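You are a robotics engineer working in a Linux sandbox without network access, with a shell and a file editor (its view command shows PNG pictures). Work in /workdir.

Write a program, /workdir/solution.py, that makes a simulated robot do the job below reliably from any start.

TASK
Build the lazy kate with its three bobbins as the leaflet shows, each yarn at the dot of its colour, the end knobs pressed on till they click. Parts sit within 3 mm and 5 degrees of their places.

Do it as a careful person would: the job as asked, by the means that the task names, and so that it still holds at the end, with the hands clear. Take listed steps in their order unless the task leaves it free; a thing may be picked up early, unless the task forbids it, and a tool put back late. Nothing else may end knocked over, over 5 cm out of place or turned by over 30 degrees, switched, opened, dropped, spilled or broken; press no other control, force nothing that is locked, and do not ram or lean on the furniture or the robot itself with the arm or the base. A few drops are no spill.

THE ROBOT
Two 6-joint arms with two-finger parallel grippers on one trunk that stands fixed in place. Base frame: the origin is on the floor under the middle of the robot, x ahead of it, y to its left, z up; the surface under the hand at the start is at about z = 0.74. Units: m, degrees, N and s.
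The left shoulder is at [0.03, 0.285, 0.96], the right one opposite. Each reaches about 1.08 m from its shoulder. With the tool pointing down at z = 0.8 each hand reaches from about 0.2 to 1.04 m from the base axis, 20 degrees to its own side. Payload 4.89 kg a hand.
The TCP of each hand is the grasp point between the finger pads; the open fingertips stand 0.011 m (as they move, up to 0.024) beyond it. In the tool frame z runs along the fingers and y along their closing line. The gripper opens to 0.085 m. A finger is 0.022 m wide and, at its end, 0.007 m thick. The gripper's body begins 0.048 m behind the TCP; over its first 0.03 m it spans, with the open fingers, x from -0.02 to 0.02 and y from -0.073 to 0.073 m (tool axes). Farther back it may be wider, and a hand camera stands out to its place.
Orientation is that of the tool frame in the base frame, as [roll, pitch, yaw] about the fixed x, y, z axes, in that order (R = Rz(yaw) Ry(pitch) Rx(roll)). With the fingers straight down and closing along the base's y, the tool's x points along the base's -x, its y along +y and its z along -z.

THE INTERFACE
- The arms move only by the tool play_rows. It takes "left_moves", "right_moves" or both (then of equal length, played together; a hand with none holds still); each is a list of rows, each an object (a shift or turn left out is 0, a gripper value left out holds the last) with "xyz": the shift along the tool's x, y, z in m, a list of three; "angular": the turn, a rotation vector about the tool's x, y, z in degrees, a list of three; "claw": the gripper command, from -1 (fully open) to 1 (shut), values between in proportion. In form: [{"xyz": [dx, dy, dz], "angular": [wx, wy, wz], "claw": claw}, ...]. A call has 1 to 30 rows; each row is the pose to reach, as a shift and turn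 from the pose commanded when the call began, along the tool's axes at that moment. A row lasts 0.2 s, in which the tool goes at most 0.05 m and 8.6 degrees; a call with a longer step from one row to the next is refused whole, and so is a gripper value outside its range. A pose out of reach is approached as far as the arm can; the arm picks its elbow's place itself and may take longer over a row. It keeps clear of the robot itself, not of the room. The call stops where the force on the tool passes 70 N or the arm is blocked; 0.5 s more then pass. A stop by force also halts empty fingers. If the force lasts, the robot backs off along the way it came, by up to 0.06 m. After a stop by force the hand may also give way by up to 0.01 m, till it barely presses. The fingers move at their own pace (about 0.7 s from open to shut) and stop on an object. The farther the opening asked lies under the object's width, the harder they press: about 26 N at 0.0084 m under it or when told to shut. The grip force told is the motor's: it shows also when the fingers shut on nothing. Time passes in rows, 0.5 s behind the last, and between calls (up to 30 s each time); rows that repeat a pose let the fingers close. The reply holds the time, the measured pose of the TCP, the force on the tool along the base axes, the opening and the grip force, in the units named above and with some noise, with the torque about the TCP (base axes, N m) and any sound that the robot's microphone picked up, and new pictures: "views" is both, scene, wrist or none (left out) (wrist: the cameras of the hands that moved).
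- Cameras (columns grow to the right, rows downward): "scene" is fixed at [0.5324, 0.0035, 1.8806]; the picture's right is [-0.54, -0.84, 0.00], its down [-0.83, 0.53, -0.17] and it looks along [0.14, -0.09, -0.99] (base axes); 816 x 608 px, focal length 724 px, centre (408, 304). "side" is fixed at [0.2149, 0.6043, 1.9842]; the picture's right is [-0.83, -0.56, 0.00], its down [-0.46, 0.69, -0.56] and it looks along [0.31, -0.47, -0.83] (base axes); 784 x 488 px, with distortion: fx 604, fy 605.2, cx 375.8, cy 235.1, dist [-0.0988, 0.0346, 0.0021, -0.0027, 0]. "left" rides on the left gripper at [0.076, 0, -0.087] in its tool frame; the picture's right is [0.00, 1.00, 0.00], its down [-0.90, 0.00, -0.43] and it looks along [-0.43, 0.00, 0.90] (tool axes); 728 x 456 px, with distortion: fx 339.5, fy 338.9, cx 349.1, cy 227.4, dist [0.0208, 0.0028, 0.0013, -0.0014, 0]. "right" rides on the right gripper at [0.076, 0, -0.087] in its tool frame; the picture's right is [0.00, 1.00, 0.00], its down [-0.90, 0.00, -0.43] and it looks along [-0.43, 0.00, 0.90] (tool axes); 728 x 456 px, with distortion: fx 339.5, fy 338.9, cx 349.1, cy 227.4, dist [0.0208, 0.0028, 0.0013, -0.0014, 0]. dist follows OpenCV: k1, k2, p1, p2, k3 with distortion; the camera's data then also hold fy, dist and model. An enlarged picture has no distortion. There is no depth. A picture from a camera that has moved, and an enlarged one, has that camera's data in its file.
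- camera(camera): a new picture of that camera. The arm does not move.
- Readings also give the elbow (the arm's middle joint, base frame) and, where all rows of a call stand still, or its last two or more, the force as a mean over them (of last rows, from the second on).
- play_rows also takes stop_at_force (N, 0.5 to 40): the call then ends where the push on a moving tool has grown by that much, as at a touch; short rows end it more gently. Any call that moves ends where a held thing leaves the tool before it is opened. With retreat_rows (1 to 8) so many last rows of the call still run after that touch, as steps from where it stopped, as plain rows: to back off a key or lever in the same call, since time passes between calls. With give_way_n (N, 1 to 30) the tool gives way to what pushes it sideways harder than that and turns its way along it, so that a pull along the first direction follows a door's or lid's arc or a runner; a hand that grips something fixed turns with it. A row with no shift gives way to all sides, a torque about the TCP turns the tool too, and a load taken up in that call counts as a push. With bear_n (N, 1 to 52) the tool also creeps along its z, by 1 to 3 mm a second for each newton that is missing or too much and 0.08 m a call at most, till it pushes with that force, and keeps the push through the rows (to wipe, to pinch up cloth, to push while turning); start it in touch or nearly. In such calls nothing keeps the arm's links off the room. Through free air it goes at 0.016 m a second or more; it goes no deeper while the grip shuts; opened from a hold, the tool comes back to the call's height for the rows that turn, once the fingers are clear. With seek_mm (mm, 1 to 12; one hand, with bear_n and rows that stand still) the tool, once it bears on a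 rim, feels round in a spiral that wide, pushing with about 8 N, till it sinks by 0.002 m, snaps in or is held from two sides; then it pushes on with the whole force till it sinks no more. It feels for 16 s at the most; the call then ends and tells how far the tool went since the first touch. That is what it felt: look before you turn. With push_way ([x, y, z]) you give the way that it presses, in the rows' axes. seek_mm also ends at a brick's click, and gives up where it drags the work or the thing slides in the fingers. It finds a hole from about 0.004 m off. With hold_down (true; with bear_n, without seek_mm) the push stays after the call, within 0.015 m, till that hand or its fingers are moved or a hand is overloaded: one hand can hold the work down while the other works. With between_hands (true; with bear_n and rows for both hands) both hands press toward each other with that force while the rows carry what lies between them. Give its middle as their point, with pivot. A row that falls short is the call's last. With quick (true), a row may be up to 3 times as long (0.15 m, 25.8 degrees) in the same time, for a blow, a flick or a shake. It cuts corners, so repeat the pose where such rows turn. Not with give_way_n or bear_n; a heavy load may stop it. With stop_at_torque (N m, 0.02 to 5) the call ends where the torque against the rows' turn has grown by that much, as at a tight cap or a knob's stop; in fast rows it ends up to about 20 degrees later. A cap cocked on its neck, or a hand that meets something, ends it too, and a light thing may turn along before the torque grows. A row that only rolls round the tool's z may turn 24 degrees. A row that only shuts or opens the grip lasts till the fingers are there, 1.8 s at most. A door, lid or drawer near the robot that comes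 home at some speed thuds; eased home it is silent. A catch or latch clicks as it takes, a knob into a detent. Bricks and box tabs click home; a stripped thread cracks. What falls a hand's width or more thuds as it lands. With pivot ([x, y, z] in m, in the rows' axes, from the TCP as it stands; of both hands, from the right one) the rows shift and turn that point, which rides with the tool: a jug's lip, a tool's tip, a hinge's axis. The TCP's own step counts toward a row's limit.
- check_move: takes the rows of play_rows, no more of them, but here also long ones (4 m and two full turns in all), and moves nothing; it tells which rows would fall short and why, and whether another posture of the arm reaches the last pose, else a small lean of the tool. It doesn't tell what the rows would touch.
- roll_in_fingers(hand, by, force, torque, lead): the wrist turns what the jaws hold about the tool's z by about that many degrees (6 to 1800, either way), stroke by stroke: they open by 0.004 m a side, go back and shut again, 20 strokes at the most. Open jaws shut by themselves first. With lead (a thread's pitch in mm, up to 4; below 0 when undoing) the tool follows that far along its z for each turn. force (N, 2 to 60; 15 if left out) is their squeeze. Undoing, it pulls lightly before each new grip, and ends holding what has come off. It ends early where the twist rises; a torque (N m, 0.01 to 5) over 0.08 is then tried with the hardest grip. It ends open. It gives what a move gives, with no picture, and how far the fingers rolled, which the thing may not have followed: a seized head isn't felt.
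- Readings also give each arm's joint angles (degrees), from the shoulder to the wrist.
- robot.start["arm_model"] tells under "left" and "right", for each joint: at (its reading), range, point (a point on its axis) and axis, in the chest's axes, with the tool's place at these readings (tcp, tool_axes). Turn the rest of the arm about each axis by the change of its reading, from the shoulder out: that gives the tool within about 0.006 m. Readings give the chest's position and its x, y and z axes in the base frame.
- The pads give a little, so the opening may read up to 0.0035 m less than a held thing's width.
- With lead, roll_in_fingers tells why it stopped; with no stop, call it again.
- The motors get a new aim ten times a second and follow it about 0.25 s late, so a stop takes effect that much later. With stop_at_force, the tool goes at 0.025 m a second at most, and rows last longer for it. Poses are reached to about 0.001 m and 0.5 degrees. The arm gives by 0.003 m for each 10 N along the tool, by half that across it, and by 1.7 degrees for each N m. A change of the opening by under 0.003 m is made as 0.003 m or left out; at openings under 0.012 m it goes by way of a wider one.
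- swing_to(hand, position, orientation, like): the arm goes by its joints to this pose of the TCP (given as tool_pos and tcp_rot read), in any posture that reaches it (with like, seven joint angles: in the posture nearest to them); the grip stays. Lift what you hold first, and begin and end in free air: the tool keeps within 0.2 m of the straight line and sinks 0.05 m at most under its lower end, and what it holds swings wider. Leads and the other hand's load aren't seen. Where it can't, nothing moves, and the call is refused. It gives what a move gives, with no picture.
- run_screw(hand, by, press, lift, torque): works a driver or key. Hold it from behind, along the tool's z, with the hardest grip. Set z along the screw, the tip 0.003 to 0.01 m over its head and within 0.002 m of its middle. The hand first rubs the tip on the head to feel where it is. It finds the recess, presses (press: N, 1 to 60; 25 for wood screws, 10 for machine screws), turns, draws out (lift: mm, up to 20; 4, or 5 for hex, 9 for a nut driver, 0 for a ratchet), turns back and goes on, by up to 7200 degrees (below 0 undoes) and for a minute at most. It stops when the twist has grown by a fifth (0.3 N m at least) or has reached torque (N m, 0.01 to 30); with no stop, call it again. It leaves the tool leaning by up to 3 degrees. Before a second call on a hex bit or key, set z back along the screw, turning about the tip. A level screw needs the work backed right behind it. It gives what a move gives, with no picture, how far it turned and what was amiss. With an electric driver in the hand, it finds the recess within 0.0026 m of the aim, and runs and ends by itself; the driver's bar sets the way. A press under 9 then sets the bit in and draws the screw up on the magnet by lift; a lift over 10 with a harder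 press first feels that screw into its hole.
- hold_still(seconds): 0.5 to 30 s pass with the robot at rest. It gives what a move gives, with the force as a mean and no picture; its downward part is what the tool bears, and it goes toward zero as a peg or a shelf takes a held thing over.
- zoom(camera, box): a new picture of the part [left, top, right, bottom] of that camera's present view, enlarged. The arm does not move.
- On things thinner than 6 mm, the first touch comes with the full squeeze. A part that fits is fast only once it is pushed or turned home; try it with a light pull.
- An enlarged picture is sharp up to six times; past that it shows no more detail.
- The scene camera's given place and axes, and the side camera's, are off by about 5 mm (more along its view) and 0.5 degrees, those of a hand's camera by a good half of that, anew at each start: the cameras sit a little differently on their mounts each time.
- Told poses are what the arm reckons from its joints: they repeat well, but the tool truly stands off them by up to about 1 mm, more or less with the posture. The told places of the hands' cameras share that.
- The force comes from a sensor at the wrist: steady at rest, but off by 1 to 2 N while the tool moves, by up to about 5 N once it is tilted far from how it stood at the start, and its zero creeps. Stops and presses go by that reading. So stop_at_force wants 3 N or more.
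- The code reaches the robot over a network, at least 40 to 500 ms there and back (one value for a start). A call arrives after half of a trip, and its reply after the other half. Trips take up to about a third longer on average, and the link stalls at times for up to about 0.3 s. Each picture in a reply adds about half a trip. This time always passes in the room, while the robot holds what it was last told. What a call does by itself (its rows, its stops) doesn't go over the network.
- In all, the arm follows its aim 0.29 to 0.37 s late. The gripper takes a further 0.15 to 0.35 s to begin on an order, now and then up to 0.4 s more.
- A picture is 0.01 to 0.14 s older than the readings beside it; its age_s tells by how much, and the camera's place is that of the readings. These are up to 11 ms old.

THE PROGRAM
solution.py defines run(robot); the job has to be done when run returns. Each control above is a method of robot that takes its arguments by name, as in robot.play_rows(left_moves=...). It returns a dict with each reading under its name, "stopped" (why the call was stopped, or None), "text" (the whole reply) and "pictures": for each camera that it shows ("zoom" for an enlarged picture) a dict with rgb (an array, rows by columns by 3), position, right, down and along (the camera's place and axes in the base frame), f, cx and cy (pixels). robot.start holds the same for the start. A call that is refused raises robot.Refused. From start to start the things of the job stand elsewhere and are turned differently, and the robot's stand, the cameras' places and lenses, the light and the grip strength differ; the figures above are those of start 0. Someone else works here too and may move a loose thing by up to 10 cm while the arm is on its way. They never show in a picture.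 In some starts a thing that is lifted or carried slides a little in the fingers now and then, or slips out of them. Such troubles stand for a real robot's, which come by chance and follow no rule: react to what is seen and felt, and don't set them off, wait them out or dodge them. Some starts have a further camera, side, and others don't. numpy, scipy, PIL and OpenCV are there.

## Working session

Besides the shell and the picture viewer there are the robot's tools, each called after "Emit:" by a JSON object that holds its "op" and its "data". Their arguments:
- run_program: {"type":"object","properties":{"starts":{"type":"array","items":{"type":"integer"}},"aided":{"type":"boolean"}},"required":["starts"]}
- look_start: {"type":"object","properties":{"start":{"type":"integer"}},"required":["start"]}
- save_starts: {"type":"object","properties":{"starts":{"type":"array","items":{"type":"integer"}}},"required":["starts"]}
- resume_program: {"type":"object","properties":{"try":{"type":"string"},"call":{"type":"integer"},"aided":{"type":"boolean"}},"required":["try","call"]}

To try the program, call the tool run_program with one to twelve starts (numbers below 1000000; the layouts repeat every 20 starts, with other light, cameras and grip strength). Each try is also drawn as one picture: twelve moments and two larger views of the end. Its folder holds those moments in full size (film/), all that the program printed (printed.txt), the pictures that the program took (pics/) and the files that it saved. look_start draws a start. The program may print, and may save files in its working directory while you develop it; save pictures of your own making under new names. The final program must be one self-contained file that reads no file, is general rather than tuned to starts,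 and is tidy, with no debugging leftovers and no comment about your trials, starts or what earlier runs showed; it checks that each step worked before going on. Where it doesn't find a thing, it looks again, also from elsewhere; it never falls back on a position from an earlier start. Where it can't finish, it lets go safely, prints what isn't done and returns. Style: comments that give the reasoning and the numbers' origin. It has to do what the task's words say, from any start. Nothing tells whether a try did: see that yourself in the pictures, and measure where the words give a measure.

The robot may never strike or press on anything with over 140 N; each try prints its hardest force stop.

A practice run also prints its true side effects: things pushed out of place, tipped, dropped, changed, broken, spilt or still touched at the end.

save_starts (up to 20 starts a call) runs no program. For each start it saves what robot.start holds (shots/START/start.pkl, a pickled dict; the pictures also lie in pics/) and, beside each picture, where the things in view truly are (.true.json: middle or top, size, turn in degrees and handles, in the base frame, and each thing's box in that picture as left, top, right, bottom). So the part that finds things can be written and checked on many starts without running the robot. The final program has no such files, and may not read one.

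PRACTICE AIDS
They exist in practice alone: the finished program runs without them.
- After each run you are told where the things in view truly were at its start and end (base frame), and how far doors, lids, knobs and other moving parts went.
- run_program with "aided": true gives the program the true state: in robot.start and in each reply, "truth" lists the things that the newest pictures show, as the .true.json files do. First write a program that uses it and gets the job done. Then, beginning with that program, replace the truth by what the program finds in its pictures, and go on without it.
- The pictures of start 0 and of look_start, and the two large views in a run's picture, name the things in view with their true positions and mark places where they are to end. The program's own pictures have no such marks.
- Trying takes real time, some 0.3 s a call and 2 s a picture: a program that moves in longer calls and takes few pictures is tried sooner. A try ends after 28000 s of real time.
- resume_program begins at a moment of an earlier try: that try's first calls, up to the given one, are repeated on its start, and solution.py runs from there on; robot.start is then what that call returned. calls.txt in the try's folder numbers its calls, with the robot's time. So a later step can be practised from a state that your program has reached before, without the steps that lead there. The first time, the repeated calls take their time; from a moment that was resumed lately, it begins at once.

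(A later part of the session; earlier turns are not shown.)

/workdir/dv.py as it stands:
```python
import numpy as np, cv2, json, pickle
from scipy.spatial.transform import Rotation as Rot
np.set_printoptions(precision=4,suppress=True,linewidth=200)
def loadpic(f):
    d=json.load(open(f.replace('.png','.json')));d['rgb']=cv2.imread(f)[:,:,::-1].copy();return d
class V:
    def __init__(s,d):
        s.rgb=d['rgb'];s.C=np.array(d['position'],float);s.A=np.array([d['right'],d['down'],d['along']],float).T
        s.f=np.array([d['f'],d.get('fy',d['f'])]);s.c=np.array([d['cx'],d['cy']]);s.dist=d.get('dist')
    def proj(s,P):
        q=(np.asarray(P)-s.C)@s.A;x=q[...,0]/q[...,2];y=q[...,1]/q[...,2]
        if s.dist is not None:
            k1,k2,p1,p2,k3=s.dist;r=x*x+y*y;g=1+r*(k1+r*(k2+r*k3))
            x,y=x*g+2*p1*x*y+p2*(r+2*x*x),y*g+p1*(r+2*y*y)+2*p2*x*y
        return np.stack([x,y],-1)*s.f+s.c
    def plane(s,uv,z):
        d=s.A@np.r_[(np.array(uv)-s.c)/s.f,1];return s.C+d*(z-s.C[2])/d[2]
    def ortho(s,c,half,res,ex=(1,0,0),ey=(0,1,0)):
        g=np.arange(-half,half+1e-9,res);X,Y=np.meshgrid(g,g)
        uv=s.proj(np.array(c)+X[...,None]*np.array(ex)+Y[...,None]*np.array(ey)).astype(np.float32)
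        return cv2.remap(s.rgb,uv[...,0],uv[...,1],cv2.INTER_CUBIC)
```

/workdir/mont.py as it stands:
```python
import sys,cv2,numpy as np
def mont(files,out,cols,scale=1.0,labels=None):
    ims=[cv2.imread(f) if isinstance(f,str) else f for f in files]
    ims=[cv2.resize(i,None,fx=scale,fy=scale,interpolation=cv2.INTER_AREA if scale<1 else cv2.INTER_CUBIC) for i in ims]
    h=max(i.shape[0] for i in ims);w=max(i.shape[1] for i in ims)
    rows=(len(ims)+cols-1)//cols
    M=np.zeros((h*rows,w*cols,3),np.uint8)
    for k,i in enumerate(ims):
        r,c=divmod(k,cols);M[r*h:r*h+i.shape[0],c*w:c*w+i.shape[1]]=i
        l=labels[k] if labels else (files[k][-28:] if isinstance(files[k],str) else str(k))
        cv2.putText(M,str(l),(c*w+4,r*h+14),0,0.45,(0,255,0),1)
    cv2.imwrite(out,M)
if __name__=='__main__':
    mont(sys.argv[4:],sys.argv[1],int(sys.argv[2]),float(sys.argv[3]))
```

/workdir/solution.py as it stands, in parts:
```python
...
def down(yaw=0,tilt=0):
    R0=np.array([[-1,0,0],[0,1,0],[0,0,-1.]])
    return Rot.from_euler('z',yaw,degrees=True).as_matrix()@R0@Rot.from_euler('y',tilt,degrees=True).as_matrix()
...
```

View /workdir/v/a.png

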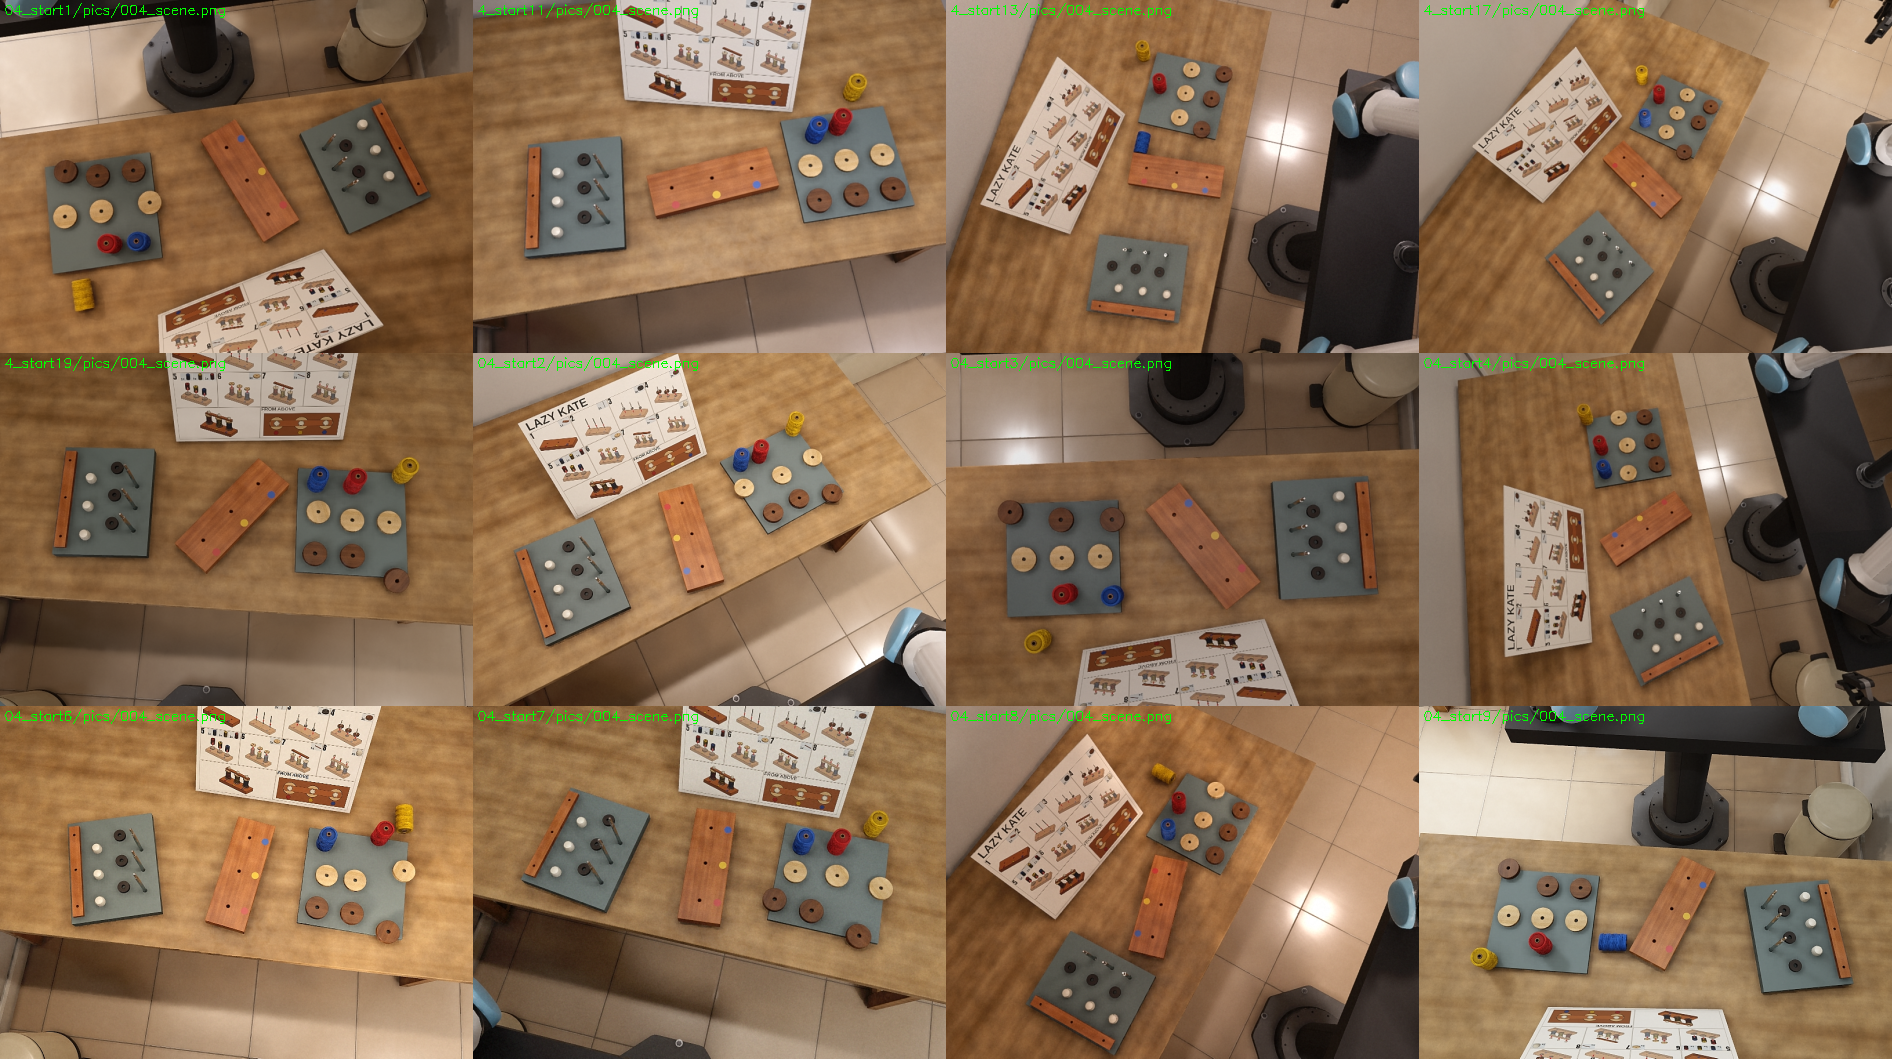

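```bash
cd /workdir; mkdir -p src
cat > src/a_head.py <<'E'
import itertools

import cv2
import numpy as np
from scipy.optimize import least_squares
from scipy.spatial.transform import Rotation

MM = 0.001
UP = np.array([0.0, 0.0, 1.0])


# ---------------------------------------------------------------- geometry

def unit(v):
    v = np.asarray(v, float)
    return v / np.maximum(np.linalg.norm(v, axis=-1, keepdims=True), 1e-12)


def turn(axis, degrees):
    return Rotation.from_rotvec(unit(axis) * np.radians(degrees)).as_matrix()


def angle_between(a, b):
    return float(np.degrees(np.arccos(np.clip(unit(a) @ unit(b), -1, 1))))


def heading(v):
    return float(np.degrees(np.arctan2(v[1], v[0])))


def swing(a, b):
    """The smallest rotation that takes direction a to direction b."""
    axis = np.cross(a, b)
    if np.linalg.norm(axis) < 1e-9:
        axis = np.cross(a, [0.6, 0.8, 0.1])
    return turn(axis, angle_between(a, b))


class Pose:
    """A rigid placement: pose(points) maps the thing's own axes to the outer frame."""

    def __init__(self, p=(0, 0, 0), R=None):
        self.p = np.array(p, float)
        self.R = np.eye(3) if R is None else np.array(R, float)

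    def __call__(self, points):
        return np.asarray(points, float) @ self.R.T + self.p

    def __mul__(self, other):
        return Pose(self(other.p), self.R @ other.R)

    def inverse(self):
        return Pose(-self.p @ self.R, self.R.T)

    def shifted(self, by):
        return Pose(self.p + by, self.R)

    def raised(self, by):
        return self.shifted(UP * by)

    def nudged(self, six):
        """Shifted and turned (radians, about its own origin) along the outer axes."""
        return Pose(self.p + six[:3], Rotation.from_rotvec(six[3:]).as_matrix() @ self.R)

    @property
    def axis(self):
        return self.R[:, 2]
E
cat > src/b_shapes.py <<'E'


# ------------------------------------------------------------------ shapes
# A shape's origin is the middle of its top face and its z points up. All sizes
# are in mm, as measured in enlarged pictures of the parts.

def circle(radius, z, centre=(0, 0), count=48):
    """Points, tangents and outward directions round a level circle."""
    a = np.linspace(0, 2 * np.pi, count, endpoint=False)
    out = np.stack([np.cos(a), np.sin(a), 0 * a], 1)
    return radius * out + [centre[0], centre[1], z], np.cross(UP, out), out


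def segment(a, b, spacing=4 * MM):
    count = max(2, int(np.linalg.norm(b - a) / spacing))
    along = (np.arange(count)[:, None] + 0.5) / count
    return a + along * (b - a), np.tile(unit(b - a), (count, 1))


def joined(curves):
    return np.concatenate([c[0] for c in curves]), np.concatenate([c[1] for c in curves])


class Turned:
    """A round part, given by its (radius, height) profile from the top's middle outward and down."""

    def __init__(self, *profile):
        self.profile = np.array(profile, float) * MM
        self.radius = self.profile[:, 0].max()
        self.height = -self.profile[:, 1].min()
        self.width = 2 * self.radius

    def outline(self, eye):
        """Points and tangents of the edges that show from eye (in the part's own axes)."""
        steps = np.diff(self.profile, axis=0)
        normals = unit(np.stack([-steps[:, 1], steps[:, 0]], 1))
        curves = []
        for i, (r, z) in enumerate(self.profile):
            if r > 0:
                points, tangents, out = circle(r, z, count=int(np.clip(r / MM * 4, 16, 64)))
                shown = np.zeros(len(points), bool)
                for nr, nz in normals[max(i - 1, 0):i + 1]:
                    shown |= np.sum((nr * out + nz * UP) * (eye - points), 1) > 0
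                curves.append((points[shown], tangents[shown]))
        for (r0, z0), (r1, z1), (nr, nz) in zip(self.profile, self.profile[1:], normals):
            # A wall's silhouette is where the line of sight grazes it.
            if nr > 0.5 and z0 - z1 > 2 * MM:
                cosine = (r0 + (z0 - eye[2]) * nz / nr) / max(np.hypot(*eye[:2]), 1e-6)
                for side in (-1, 1) if abs(cosine) < 1 else ():
                    a = np.arctan2(eye[1], eye[0]) + side * np.arccos(cosine)
                    out = np.array([np.cos(a), np.sin(a), 0])
                    curves.append(segment(r0 * out + z0 * UP, r1 * out + z1 * UP, 2 * MM))
        return joined(curves)

    def distance(self, points):
        """Signed distance to the enclosing cylinder."""
        return outside([np.hypot(points[..., 0], points[..., 1]) - self.radius,
                        abs(points[..., 2] + self.height / 2) - self.height / 2])


class Board:
    """A box with circles (x, y, radius, z) marked on or bored into its top face."""

    def __init__(self, size, circles=(), middle_y=0):
        self.half = np.array(size, float) * MM / 2
        self.middle = np.array([0, middle_y * MM, -self.half[2]])
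        self.circles = np.array(circles, float).reshape(-1, 4) * MM
        self.width, self.height = 2 * self.half[1:]

    def outline(self, eye):
        curves = []
        if eye[2] > 0:
            curves += [circle(r, z, (x, y), 24) for x, y, r, z in self.circles]
        for i, j in ((0, 1), (0, 2), (1, 2)):
            for si, sj in itertools.product((-1, 1), repeat=2):
                if max(si * (eye - self.middle)[i] - self.half[i], sj * (eye - self.middle)[j] - self.half[j]) > 0:
                    at, along = np.zeros(3), np.zeros(3)
                    at[[i, j]] = si * self.half[i], sj * self.half[j]
                    along[3 - i - j] = self.half[3 - i - j]
                    curves.append(segment(self.middle + at - along, self.middle + at + along, 8 * MM))
        return joined(curves)

    def distance(self, points):
        return outside(np.moveaxis(abs(points - self.middle) - self.half, -1, 0))


def outside(gaps):
    gaps = np.asarray(gaps)
    return np.linalg.norm(np.maximum(gaps, 0), axis=0) + np.minimum(gaps.max(axis=0), 0)


def ring(radius, height, chamfer=0.8):
    """A disc whose 8.6 mm bore has a 1 mm lead-in on both faces."""
    return Turned((4.3, -1), (5.3, 0), (radius - chamfer, 0), (radius, -chamfer), (radius, chamfer - height),
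                  (radius - chamfer, -height), (5.3, -height), (4.3, 1 - height))


PITCH = 96 * MM
PLACES = np.array([[-PITCH, 0, 0], [0, 0, 0], [PITCH, 0, 0]])
DOTS = PLACES + [0, -43 * MM, 0]
BASE = Board((290, 100, 32), [c for x in (-96, 0, 96) for c in ((x, 0, 5.15, 0), (x, 0, 4.15, -1), (x, -43, 9, 0.3))], -6)
BAR = Board((240, 26, 12), [(x, 0, 3.3, 0) for x in (-96, 0, 96)])
ROD = Turned((0, 0), (1.8, 0), (3, -3), (3, -25), (4, -25.5), (4, -151), (3, -152), (0, -152))
WASHER = ring(15, 9)
WHORL = ring(28, 14)
FLANGE = ring(28, 10)
KNOB = Turned((0, 0), (9, 0), (12, -5), (12, -20), (10, -22), (0, -22))
E
cat > src/c_view.py <<'E'


# ------------------------------------------------------------------ seeing

class View:
    """A picture with its camera. mount corrects the told camera pose."""

    def __init__(self, picture, mount=Pose()):
        self.rgb = np.ascontiguousarray(picture["rgb"], np.float32)
        axes = np.array([picture["right"], picture["down"], picture["along"]], float).T
        self.told = Pose(picture["position"], Rotation.from_matrix(axes).as_matrix())
        self.camera = self.told * mount
        self.focal = np.array([picture["f"], picture.get("fy", picture["f"])], float)
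        self.centre = np.array([picture["cx"], picture["cy"]], float)
        self.dist = picture.get("dist")
        self.size = np.array(self.rgb.shape[1::-1])
        self.blockers = []      # (shape, pose) of what may hide the thing looked at
        self._blurred = {}

    def project(self, points, camera=None):
        camera = camera or self.camera
        q = (np.asarray(points, float) - camera.p) @ camera.R
        depth = np.maximum(q[..., 2], 1e-3)
        x, y = np.clip(q[..., 0] / depth, -2, 2), np.clip(q[..., 1] / depth, -2, 2)
        if self.dist is not None:
            k1, k2, p1, p2, k3 = self.dist
            r = x * x + y * y
            gain = 1 + r * (k1 + r * (k2 + r * k3))
            x, y = x * gain + 2 * p1 * x * y + p2 * (r + 2 * x * x), y * gain + p1 * (r + 2 * y * y) + 2 * p2 * x * y
        return np.stack([x, y], -1) * self.focal + self.centre

    def contains(self, pixels, margin=3):
        return np.all((pixels >= margin) & (pixels <= self.size - 1 - margin), axis=-1)

    def pixel_size(self, point):
        return float((point - self.camera.p) @ self.camera.axis / self.focal[0])

    def at_height(self, point, z):
        """Where the line of sight through point meets the level z."""
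        ray = point - self.camera.p
        return self.camera.p + ray * (z - self.camera.p[2]) / ray[2]

    def hidden(self, points):
        """Whether a blocker (taken as its enclosing box) lies between the camera and each point."""
        hidden = np.zeros(points.shape[:-1], bool)
        for shape, pose in self.blockers:
            back = pose.inverse()
            eye = back(self.camera.p) - shape.middle
            rays = back(points) - shape.middle - eye + 1e-12
            a, b = (-shape.half - eye) / rays, (shape.half - eye) / rays
            enter, leave = np.minimum(a, b).max(-1), np.maximum(a, b).min(-1)
            hidden |= (enter < leave) & (enter < 1) & (leave > 0)
        return hidden

    def blurred(self, sigma):
        """The picture on a log scale, so that an edge counts alike in light and shade."""
        if sigma not in self._blurred:
            self._blurred[sigma] = np.log(cv2.GaussianBlur(self.rgb, (0, 0), sigma) + 25)
        return self._blurred[sigma]

    @staticmethod
    def sample(image, pixels):
        flat = np.asarray(pixels, np.float32).reshape(-1, 2)
        padded = np.pad(flat, ((0, -len(flat) % 1024), (0, 0))).reshape(-1, 1024, 2)
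        values = cv2.remap(image, padded, None, cv2.INTER_LINEAR, borderMode=cv2.BORDER_REPLICATE)
        return values.reshape(-1, *image.shape[2:])[:len(flat)].reshape(*pixels.shape[:-1], *image.shape[2:])

    def edges_of(self, shape, pose):
        """The shape's visible edge points (own axes), their pixels and their normals in the picture."""
        points, tangents = shape.outline(pose.inverse()(self.camera.p))
        pixels = self.project(pose(points))
        along = unit(self.project(pose(points + tangents * 1e-4)) - pixels)
        keep = self.contains(pixels) & ~self.hidden(pose(points))
        return points[keep], pixels[keep], along[keep][:, ::-1] * [1, -1]

    def scores(self, shape, pose, shifts, sigma):
        """How well the picture's edges follow the outline (0 to 1), for each shift of the pose."""
        points, _, normals = self.edges_of(shape, pose)
        if len(points) < 8:
            return np.zeros(len(shifts))
        thin = slice(None, None, 1 + len(points) // 160)
        points, normals = points[thin], normals[thin]
        pixels = self.project(pose(points) + shifts[:, None])
        image = self.blurred(sigma)

        def step(way):
            return np.linalg.norm(self.sample(image, pixels + way * sigma) - self.sample(image, pixels - way * sigma), axis=-1)

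        across, along = step(normals), step(normals[:, ::-1] * [1, -1])
        # Texture and crossing edges change the picture along the outline too, and so earn nothing.
        return np.mean((across - along) / (across + along + EDGE_STEP) * self.contains(pixels), axis=1)

    def match(self, shape, pose, reach, sigma):
        """For each outline point the nearest clear edge within reach pixels across it, with a weight."""
        points, pixels, normals = self.edges_of(shape, pose)
        if len(points) == 0:
            return points, pixels, normals, np.zeros(0)
        offsets = np.arange(-reach - 1.5, reach + 1.6, 0.5)
        line = pixels[:, None] + offsets[:, None] * normals[:, None]
        side = normals[:, None, ::-1] * [1, -1]
        profile = sum(self.sample(self.blurred(sigma), line + side * k * sigma) for k in (-1.5, 0, 1.5)) / 3
        slope = np.linalg.norm(profile[:, 4:] - profile[:, :-4], axis=-1) * sigma
        left, middle, right = slope[:, :-2], slope[:, 1:-1], slope[:, 2:]
        offsets = offsets[3:-3]
        clear = (middle >= left) & (middle > right)
        strength = clear * middle ** 2 / (middle ** 2 + EDGE_STEP ** 2)
        best = np.arange(len(points)), np.argmax(strength * np.exp(-(offsets / reach) ** 2), axis=1)
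        fine = 0.25 * (left[best] - right[best]) / np.minimum(left[best] - 2 * middle[best] + right[best], -1e-9)
        return points, pixels + (offsets[best[1]] + np.clip(fine, -0.5, 0.5))[:, None] * normals, normals, strength[best]


EDGE_STEP = 0.08    # a change of log colour well above the grain: about 5 % in each channel


def grid(span, step, axes=((1, 0, 0), (0, 1, 0))):
    """All shifts up to span (one for all, or one for each axis) along the axes."""
    ticks = [np.arange(-int(s / step), int(s / step) + 1) * step for s in np.broadcast_to(span, len(axes))]
    return np.stack(np.meshgrid(*ticks), -1).reshape(-1, len(axes)) @ np.array(axes, float)


def search(views, shape, poses, shifts, step):
    """The best of the poses under the best of the shifts, which lie step apart; and its score."""
    best = None
    for pose in poses:
        score = np.mean([view.scores(shape, pose, shifts, round(max(0.7, 0.6 * step / view.pixel_size(pose.p)), 1))
                         for view in views], axis=0)
        if best is None or score.max() > best[1]:
            best = pose.shifted(shifts[score.argmax()]), float(score.max())
    return best


def misfit(view, matches, pose, camera=None):
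    points, pixels, normals, _ = matches
    return np.sum((view.project(pose(points), camera) - pixels) * normals, axis=1)


def refine(views, shape, pose, doubt, reaches=(4, 3, 2, 1.5, 1.5), prior=None):
    """Fit the outline to the edges. doubt: how far (3 x m, 3 x degrees) the prior pose may be off.

    Returns the pose and the share of its outline that lies on edges."""
    prior = prior or pose
    doubt = np.array(doubt, float) * np.repeat([1, np.radians(1)], 3) + 1e-7
    share = 0.0
    for reach in reaches:
        matches = [view.match(shape, pose, reach, max(0.7, reach / 4)) for view in views]
        clear = np.concatenate([m[3] for m in matches])
        if len(clear) < 8:
            return pose, 0.0

        def errors(trial):
            return np.concatenate([misfit(view, m, trial) for view, m in zip(views, matches)])

        for _ in range(3):
            error = errors(pose)
            slopes = np.stack([(errors(pose.nudged(d * 1e-5)) - error) / 1e-5 for d in np.eye(6)], 1) * doubt
            # Neighbouring points err together, so each counts as if it were good to 2 pixels only.
            weight = clear / (1 + (3 * error / reach) ** 2) / 2 ** 2
            off = np.r_[pose.p - prior.p, Rotation.from_matrix(pose.R @ prior.R.T).as_rotvec()] / doubt
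            pose = pose.nudged(-doubt * np.linalg.solve(slopes.T * weight @ slopes + np.eye(6), slopes.T @ (weight * error) + off))
        share = float(np.mean(clear * (abs(errors(pose)) < 1)))
    return pose, share
E
cat > build.py <<'E'
import glob,sys
skip=sys.argv[1:] 
src=''.join(open(f).read() for f in sorted(glob.glob('/workdir/src/[a-y]_*.py')))
open('/workdir/sol.py','w').write(src)
if len(sys.argv)>1: open('/workdir/solution.py','w').write(src+''.join('\n\n'+open(f).read() for f in sys.argv[1:] if f!='final'))
E
cat >> dv.py <<'E'
import glob,re
def truth(s):
    T={}
    for f in glob.glob(f'/workdir/shots/{s%20}/pics/*.true.json'):
        for t in json.load(open(f))['things']: T[(t['name'],tuple(t['centre']))]=t
    return list(T.values())
def draw(view,items,crop=None,k=1):
    im=cv2.resize(view.rgb[:,:,::-1].astype(np.uint8),None,fx=k,fy=k,interpolation=cv2.INTER_CUBIC);allp=[]
    for shape,pose in items:
        _,px,_=view.edges_of(shape,pose);allp.append(px)
        for u in px: cv2.circle(im,tuple(int(round(x*16)) for x in (u+0.5)*k-0.5),10,(0,255,0),-1,cv2.LINE_AA,4)
    if crop and len(np.concatenate(allp)):
        a=np.concatenate(allp)*k;lo=np.maximum(a.min(0)-crop,0).astype(int);hi=(a.max(0)+crop).astype(int);im=im[lo[1]:hi[1],lo[0]:hi[0]]
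    return im
E
python build.py; cat > t_cal.py <<'E'
from dv import *
from sol import *
import sol,time
from mont import mont
def calibrate(views,base):
    mount=Pose();ms=[]
    for v in views:
        p,sc=search([v],BASE,[base],grid(0.008,0.001),0.001)
        p,sh=refine([v],BASE,p,[.005,.005,.005,.5,.5,1]);ms.append(v.match(BASE,p,1.5,0.7))
    def unpack(x): return Pose().nudged(x[:6]),base.nudged(np.r_[x[6:9],0,0,x[9]])
    def res(x):
        m,b=unpack(x);return np.concatenate([misfit(v,k,b,v.told*m)*np.sqrt(k[3]) for v,k in zip(views,ms)])
    r=least_squares(res,np.zeros(10),loss='soft_l1',f_scale=0.2,x_scale=1e-3)
    return unpack(r.x),r,ms
if __name__=='__main__':
  ims=[];allres={}
  for s in (1,2,3,4,6,7,8,9,11,13,17,19):
    t=[t for t in truth(s) if 'base' in t['name']][0]
    R=turn(UP,t['yaw']);base=Pose(np.r_[t['centre'][:2],0.772]+R@[0,0.006,0],R)
    for side in('left','right'):
        t0=time.time()
        F=sorted(glob.glob(f'runs/004_start{s}/pics/*_{side}.png'))[1:7]
        views=[View(loadpic(f)) for f in F]
        (m,b),r,ms=calibrate(views,base)
        z=View(loadpic(sorted(glob.glob(f'runs/004_start{s}/pics/*_zoom.png'))[3+(side=='right')]),m)
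        pz,sh=refine([z],BASE,b,[.005,.005,.005,.5,.5,1])
        print(s,side,'mount',(r.x[:3]*1000).round(1),np.degrees(r.x[3:6]).round(2),'base',(r.x[6:9]*1000).round(2),'rms',np.median(abs(r.fun)).round(2),'zoom-wide',((pz.p-b.p)*1000).round(2),round(sh,2),round(time.time()-t0,1))
        # per-curve residuals of the zoom, in the base's own axes
        pts,px,n,w=z.match(BASE,pz,3,0.7)
        for P,u,nn,ww in zip(pts,px,n,w):
            if ww<0.5: continue
            e=(u-z.project(pz(P)))@nn
            for x,y,rr,zz in BASE.circles:
                if abs(np.hypot(P[0]-x,P[1]-y)-rr)<1e-6 and abs(P[2]-zz)<1e-6:
                    out=unit([P[0]-x,P[1]-y,0]);g=(z.project(pz(P+out*1e-4))-z.project(pz(P)))@nn/0.1
                    allres.setdefault((x,y,rr),[]).append((*out[:2],e/g));break
            else:
                q=(P-BASE.middle)/BASE.half;k=0 if abs(abs(q[0])-1)<1e-6 else 1
                out=np.eye(3)[k]*np.sign(q[k]);g=(z.project(pz(P+out*1e-4))-z.project(pz(P)))@nn/0.1
                if abs(abs(q[2])-1)<1e-6: allres.setdefault(('e',k,round(q[k]),round(q[2])),[]).append((0,0,e/g))
    if s in(1,2):ims.append(draw(z,[(BASE,pz)]))
  for k,v in sorted(allres.items(),key=str):
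    v=np.array(v);print(k,len(v),np.linalg.lstsq(np.c_[v[:,:2],np.ones(len(v))],v[:,2],rcond=None)[0].round(2),np.median(v[:,2]).round(2))
  mont(ims,'v/a.png',2)
E
python t_cal.py
```

```text
1 left mount [-1.1 -1.2  6.2] [ 0.01  0.03 -0.08] base [1.09 0.31 1.37] rms 0.4 zoom-wide [ 0.05  0.18 -0.09] 0.59 0.4
1 right mount [0.7 2.  0.4] [-0.13 -0.24  0.46] base [-0.18  0.21  1.12] rms 0.38 zoom-wide [ 0.66  0.17 -0.55] 0.72 0.3
2 left mount [ 1.3 -1.8  0.2] [-0.1   0.12 -0.36] base [ 0.34 -1.25  1.21] rms 0.39 zoom-wide [ 0.7  -0.08 -0.77] 0.56 0.3
2 right mount [-1.7  1.1 -0.1] [ 0.14 -0.   -0.07] base [ 0.96 -0.65  0.71] rms 0.39 zoom-wide [ 0.82  0.15 -1.1 ] 0.66 0.3
3 left mount [-0.  -1.6 -1.5] [ 0.42  0.05 -0.14] base [ 1.04 -0.27  1.35] rms 0.38 zoom-wide [ 0.35  0.38 -0.14] 0.69 0.3
3 right mount [-0.9  1.1 -2.5] [-0.06  0.3  -0.11] base [-0.32 -0.53  0.42] rms 0.42 zoom-wide [ 0.53  0.41 -0.33] 0.69 0.3
4 left mount [-1.2 -0.6  1.9] [-0.08 -0.17  0.14] base [-0.46 -0.12  1.35] rms 0.39 zoom-wide [ 0.2   0.07 -0.07] 0.73 0.3
4 right mount [-0.9 -0.5 -1.9] [-0.   -0.05  0.42] base [-0.43 -1.06  1.37] rms 0.41 zoom-wide [ 0.67  0.17 -0.05] 0.75 0.3
6 left mount [ 1.9  1.6 -0.6] [-0.19  0.19 -0.44] base [0.03 1.4  0.87] rms 0.39 zoom-wide [ 0.74 -0.17 -0.49] 0.72 0.3
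6 right mount [-0.9 -0.3 -1.7] [-0.04 -0.02 -0.56] base [-0.64  1.01  0.96] rms 0.41 zoom-wide [ 0.62  0.07 -0.13] 0.82 0.3
7 left mount [1.6 2.8 2.2] [-0.28 -0.19  0.22] base [ 0.86 -0.    1.74] rms 0.42 zoom-wide [ 0.07 -0.    0.33] 0.72 0.3
7 right mount [ 2.   0.8 -2.2] [ 0.01 -0.46  0.07] base [0.53 1.66 0.58] rms 0.44 zoom-wide [ 0.97  0.14 -0.95] 0.74 0.3
8 left mount [ 0.1  3.9 -2.4] [-0.49 -0.14  0.51] base [-0.29 -0.2   0.48] rms 0.37 zoom-wide [ 1.09 -0.88 -0.65] 0.72 0.3
8 right mount [ 3.9 -0.8 -8.9] [-0.19 -0.43  0.12] base [-1.12  0.41  0.86] rms 0.36 zoom-wide [ 0.49  0.03 -0.15] 0.71 0.3
9 left mount [ 0.5 -0.6 -6.5] [-0.18  0.24 -0.25] base [-1.01 -1.16 -0.36] rms 0.36 zoom-wide [ 2.11 -0.17 -0.44] 0.74 0.3
9 right mount [ 2.4  3.2 -4.8] [0.05 0.04 0.08] base [-0.16 -1.03 -0.56] rms 0.35 zoom-wide [ 0.65  0.1  -0.51] 0.76 0.3
11 left mount [1.6 1.4 5.4] [ 0.06  0.24 -0.04] base [ 0.08  0.01 -0.83] rms 0.41 zoom-wide [-0.04 -0.2   0.31] 0.46 0.3
11 right mount [ 1.3 -0.5 -1.5] [ 0.22 -0.06  0.14] base [ 0.12 -0.06 -0.22] rms 0.42 zoom-wide [ 1.2  -0.41 -1.15] 0.4 0.3
13 left mount [ 0.1  2.4 -1.7] [-0.35  0.   -0.67] base [-0.35  0.12  0.66] rms 0.38 zoom-wide [ 0.84  0.04 -0.88] 0.67 0.3
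13 right mount [-0.2  0.6  4.1] [-0.09  0.41 -0.19] base [-0.06 -0.23  0.33] rms 0.38 zoom-wide [ 0.41  0.3  -0.47] 0.6 0.3
17 left mount [-0.3  1.9 -3.4] [-0.38 -0.23 -0.04] base [ 0.09  0.35 -0.97] rms 0.37 zoom-wide [ 1.55 -0.39 -1.07] 0.51 0.3
17 right mount [-1.7  0.5  0.5] [ 0.09 -0.2   0.45] base [-1.3  -0.25  0.47] rms 0.4 zoom-wide [ 0.84 -0.36 -0.49] 0.63 0.3
19 left mount [ 2.  -0.4 -5.6] [ 0.09 -0.27  0.21] base [ 0.54  1.34 -0.49] rms 0.41 zoom-wide [ 1.43 -0.55 -1.32] 0.67 0.3
19 right mount [ 0.1  0.6 -6.4] [ 0.27 -0.42  0.6 ] base [-0.57  0.13  0.67] rms 0.41 zoom-wide [ 0.42 -0.04 -0.4 ] 0.61 0.3
('e', 0, -1, -1) 3 [ 0.    0.   -0.33] -0.93
('e', 0, -1, 1) 61 [0.   0.   0.21] 0.16
('e', 0, 1, 1) 41 [0.   0.   0.13] 0.0
('e', 1, -1, -1) 207 [0.   0.   0.17] 0.14
('e', 1, -1, 1) 651 [0.   0.   0.23] 0.17
('e', 1, 1, -1) 117 [ 0.    0.   -0.15] -0.03
('e', 1, 1, 1) 630 [0.   0.   0.01] 0.03
(np.float64(-0.096), np.float64(-0.043000000000000003), np.float64(0.009000000000000001)) 482 [ 0.1   0.34 -0.06] -0.03
(np.float64(-0.096), np.float64(0.0), np.float64(0.00415)) 478 [ 0.07 -0.12 -0.32] -0.31
(np.float64(-0.096), np.float64(0.0), np.float64(0.00515)) 392 [-0.08  0.08 -0.43] -0.39
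(np.float64(0.0), np.float64(-0.043000000000000003), np.float64(0.009000000000000001)) 576 [0.01 0.4  0.17] 0.17
(np.float64(0.0), np.float64(0.0), np.float64(0.00415)) 576 [ 0.01 -0.1  -0.24] -0.23
(np.float64(0.0), np.float64(0.0), np.float64(0.00515)) 518 [-0.04  0.04 -0.46] -0.5
(np.float64(0.096), np.float64(-0.043000000000000003), np.float64(0.009000000000000001)) 358 [-0.15  0.27  0.11] 0.12
(np.float64(0.096), np.float64(0.0), np.float64(0.00415)) 415 [-0.08 -0.08 -0.27] -0.23
(np.float64(0.096), np.float64(0.0), np.float64(0.00515)) 359 [ 0.03  0.04 -0.38] -0.26
```

View /workdir/v/a.png

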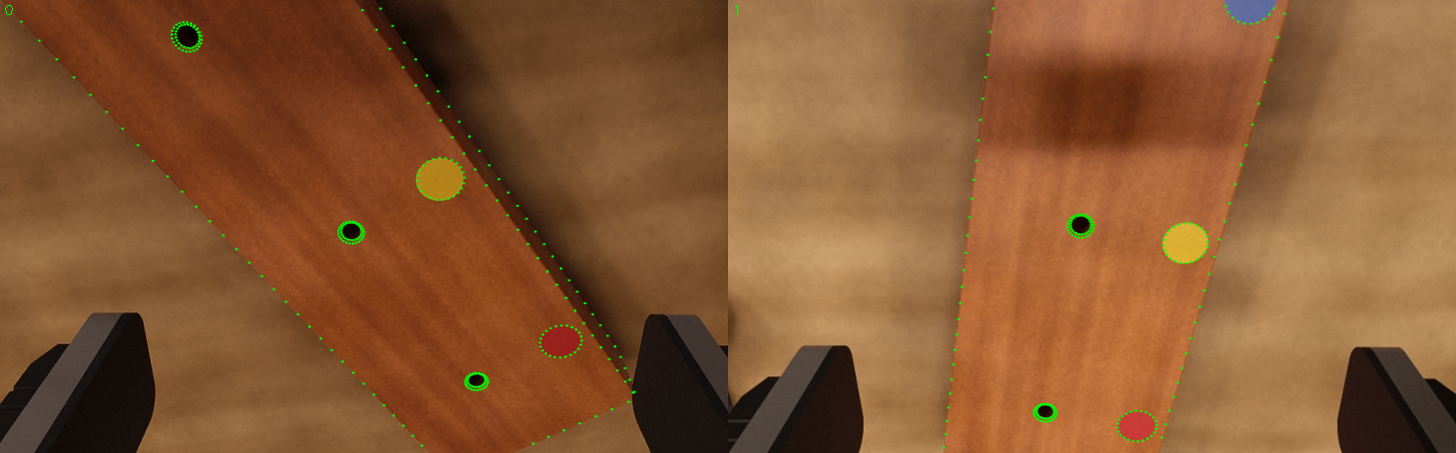

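```bash
cd /workdir; cat > t_conv.py <<'E'
from dv import *
from sol import *
def cmp(fw,fz):
    w=View(loadpic(fw));z=View(loadpic(fz))
    U,Vv=np.meshgrid(np.arange(z.size[0]),np.arange(z.size[1]))
    P=z.camera(np.stack([(U-z.centre[0])/z.focal[0],(Vv-z.centre[1])/z.focal[1],0*U+1],-1))
    uv=w.project(P).astype(np.float32);k=z.focal[0]/w.focal[0]
    a=cv2.remap(w.rgb,uv[...,0],uv[...,1],cv2.INTER_CUBIC).mean(2);b=cv2.GaussianBlur(z.rgb.mean(2),(0,0),k*0.6)
    _,M=cv2.findTransformECC(a[10:-10,10:-10],b[10:-10,10:-10],np.eye(2,3,dtype=np.float32),cv2.MOTION_AFFINE,(3,100,1e-7))
    c=z.size/2-10;print('k',round(k,2),'shift in zoom px',(M@np.r_[c,1]-c).round(2),'scale',((np.diag(M)-1)*1000).round(2),w.dist)
for s in (1,2,3,9):
    Z=sorted(glob.glob(f'runs/004_start{s}/pics/*_zoom.png'))
    cmp(sorted(glob.glob(f'runs/004_start{s}/pics/*_left.png'))[6],Z[3])
    cmp(sorted(glob.glob(f'runs/004_start{s}/pics/*_right.png'))[6],Z[4])
D='runs/003_start0/pics/'
for a,b in(('003_left','004_zoom'),('008_left','010_zoom'),('014_left','017_zoom'),('040_right','042_zoom'),('040_right','044_zoom'),('045_right','047_zoom')):cmp(D+a+'.png',D+b+'.png')
E
python t_conv.py
```

```text
k 1.99 shift in zoom px [ 0.71 -0.68] scale [-0.48  4.04] [0.0208, 0.0028, 0.0013, -0.0014, 0]
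k 1.99 shift in zoom px [0.32 0.44] scale [-0.46 -1.14] [0.0208, 0.0028, 0.0013, -0.0014, 0]
k 1.99 shift in zoom px [0.51 0.23] scale [-0.41 -1.43] [0.0208, 0.0028, 0.0013, -0.0014, 0]
k 1.99 shift in zoom px [0.48 0.06] scale [-0.08  1.33] [0.0208, 0.0028, 0.0013, -0.0014, 0]
k 1.99 shift in zoom px [0.37 0.09] scale [-0.55 -0.75] [0.0208, 0.0028, 0.0013, -0.0014, 0]
k 1.99 shift in zoom px [0.29 0.25] scale [-0.19  0.43] [0.0208, 0.0028, 0.0013, -0.0014, 0]
k 1.99 shift in zoom px [0.23 1.12] scale [-0.89 -1.82] [0.0208, 0.0028, 0.0013, -0.0014, 0]
k 1.99 shift in zoom px [0.3  0.51] scale [-0.43 -1.91] [0.0208, 0.0028, 0.0013, -0.0014, 0]
k 5.99 shift in zoom px [3.07 0.62] scale [-17.65  -1.48] [0.0208, 0.0028, 0.0013, -0.0014, 0]
k 3.97 shift in zoom px [0.88 1.33] scale [-2.97 -1.16] [0.0208, 0.0028, 0.0013, -0.0014, 0]
k 5.97 shift in zoom px [2.87 4.23] scale [1.79 1.  ] [0.0208, 0.0028, 0.0013, -0.0014, 0]
k 3.98 shift in zoom px [-2.96 -2.96] scale [-1.26 -1.33] [0.0208, 0.0028, 0.0013, -0.0014, 0]
k 3.01 shift in zoom px [-0.84 -1.49] scale [3.98 0.41] [0.0208, 0.0028, 0.0013, -0.0014, 0]
k 4.01 shift in zoom px [2.01 1.31] scale [ 0.19 -1.04] [0.0208, 0.0028, 0.0013, -0.0014, 0]
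```

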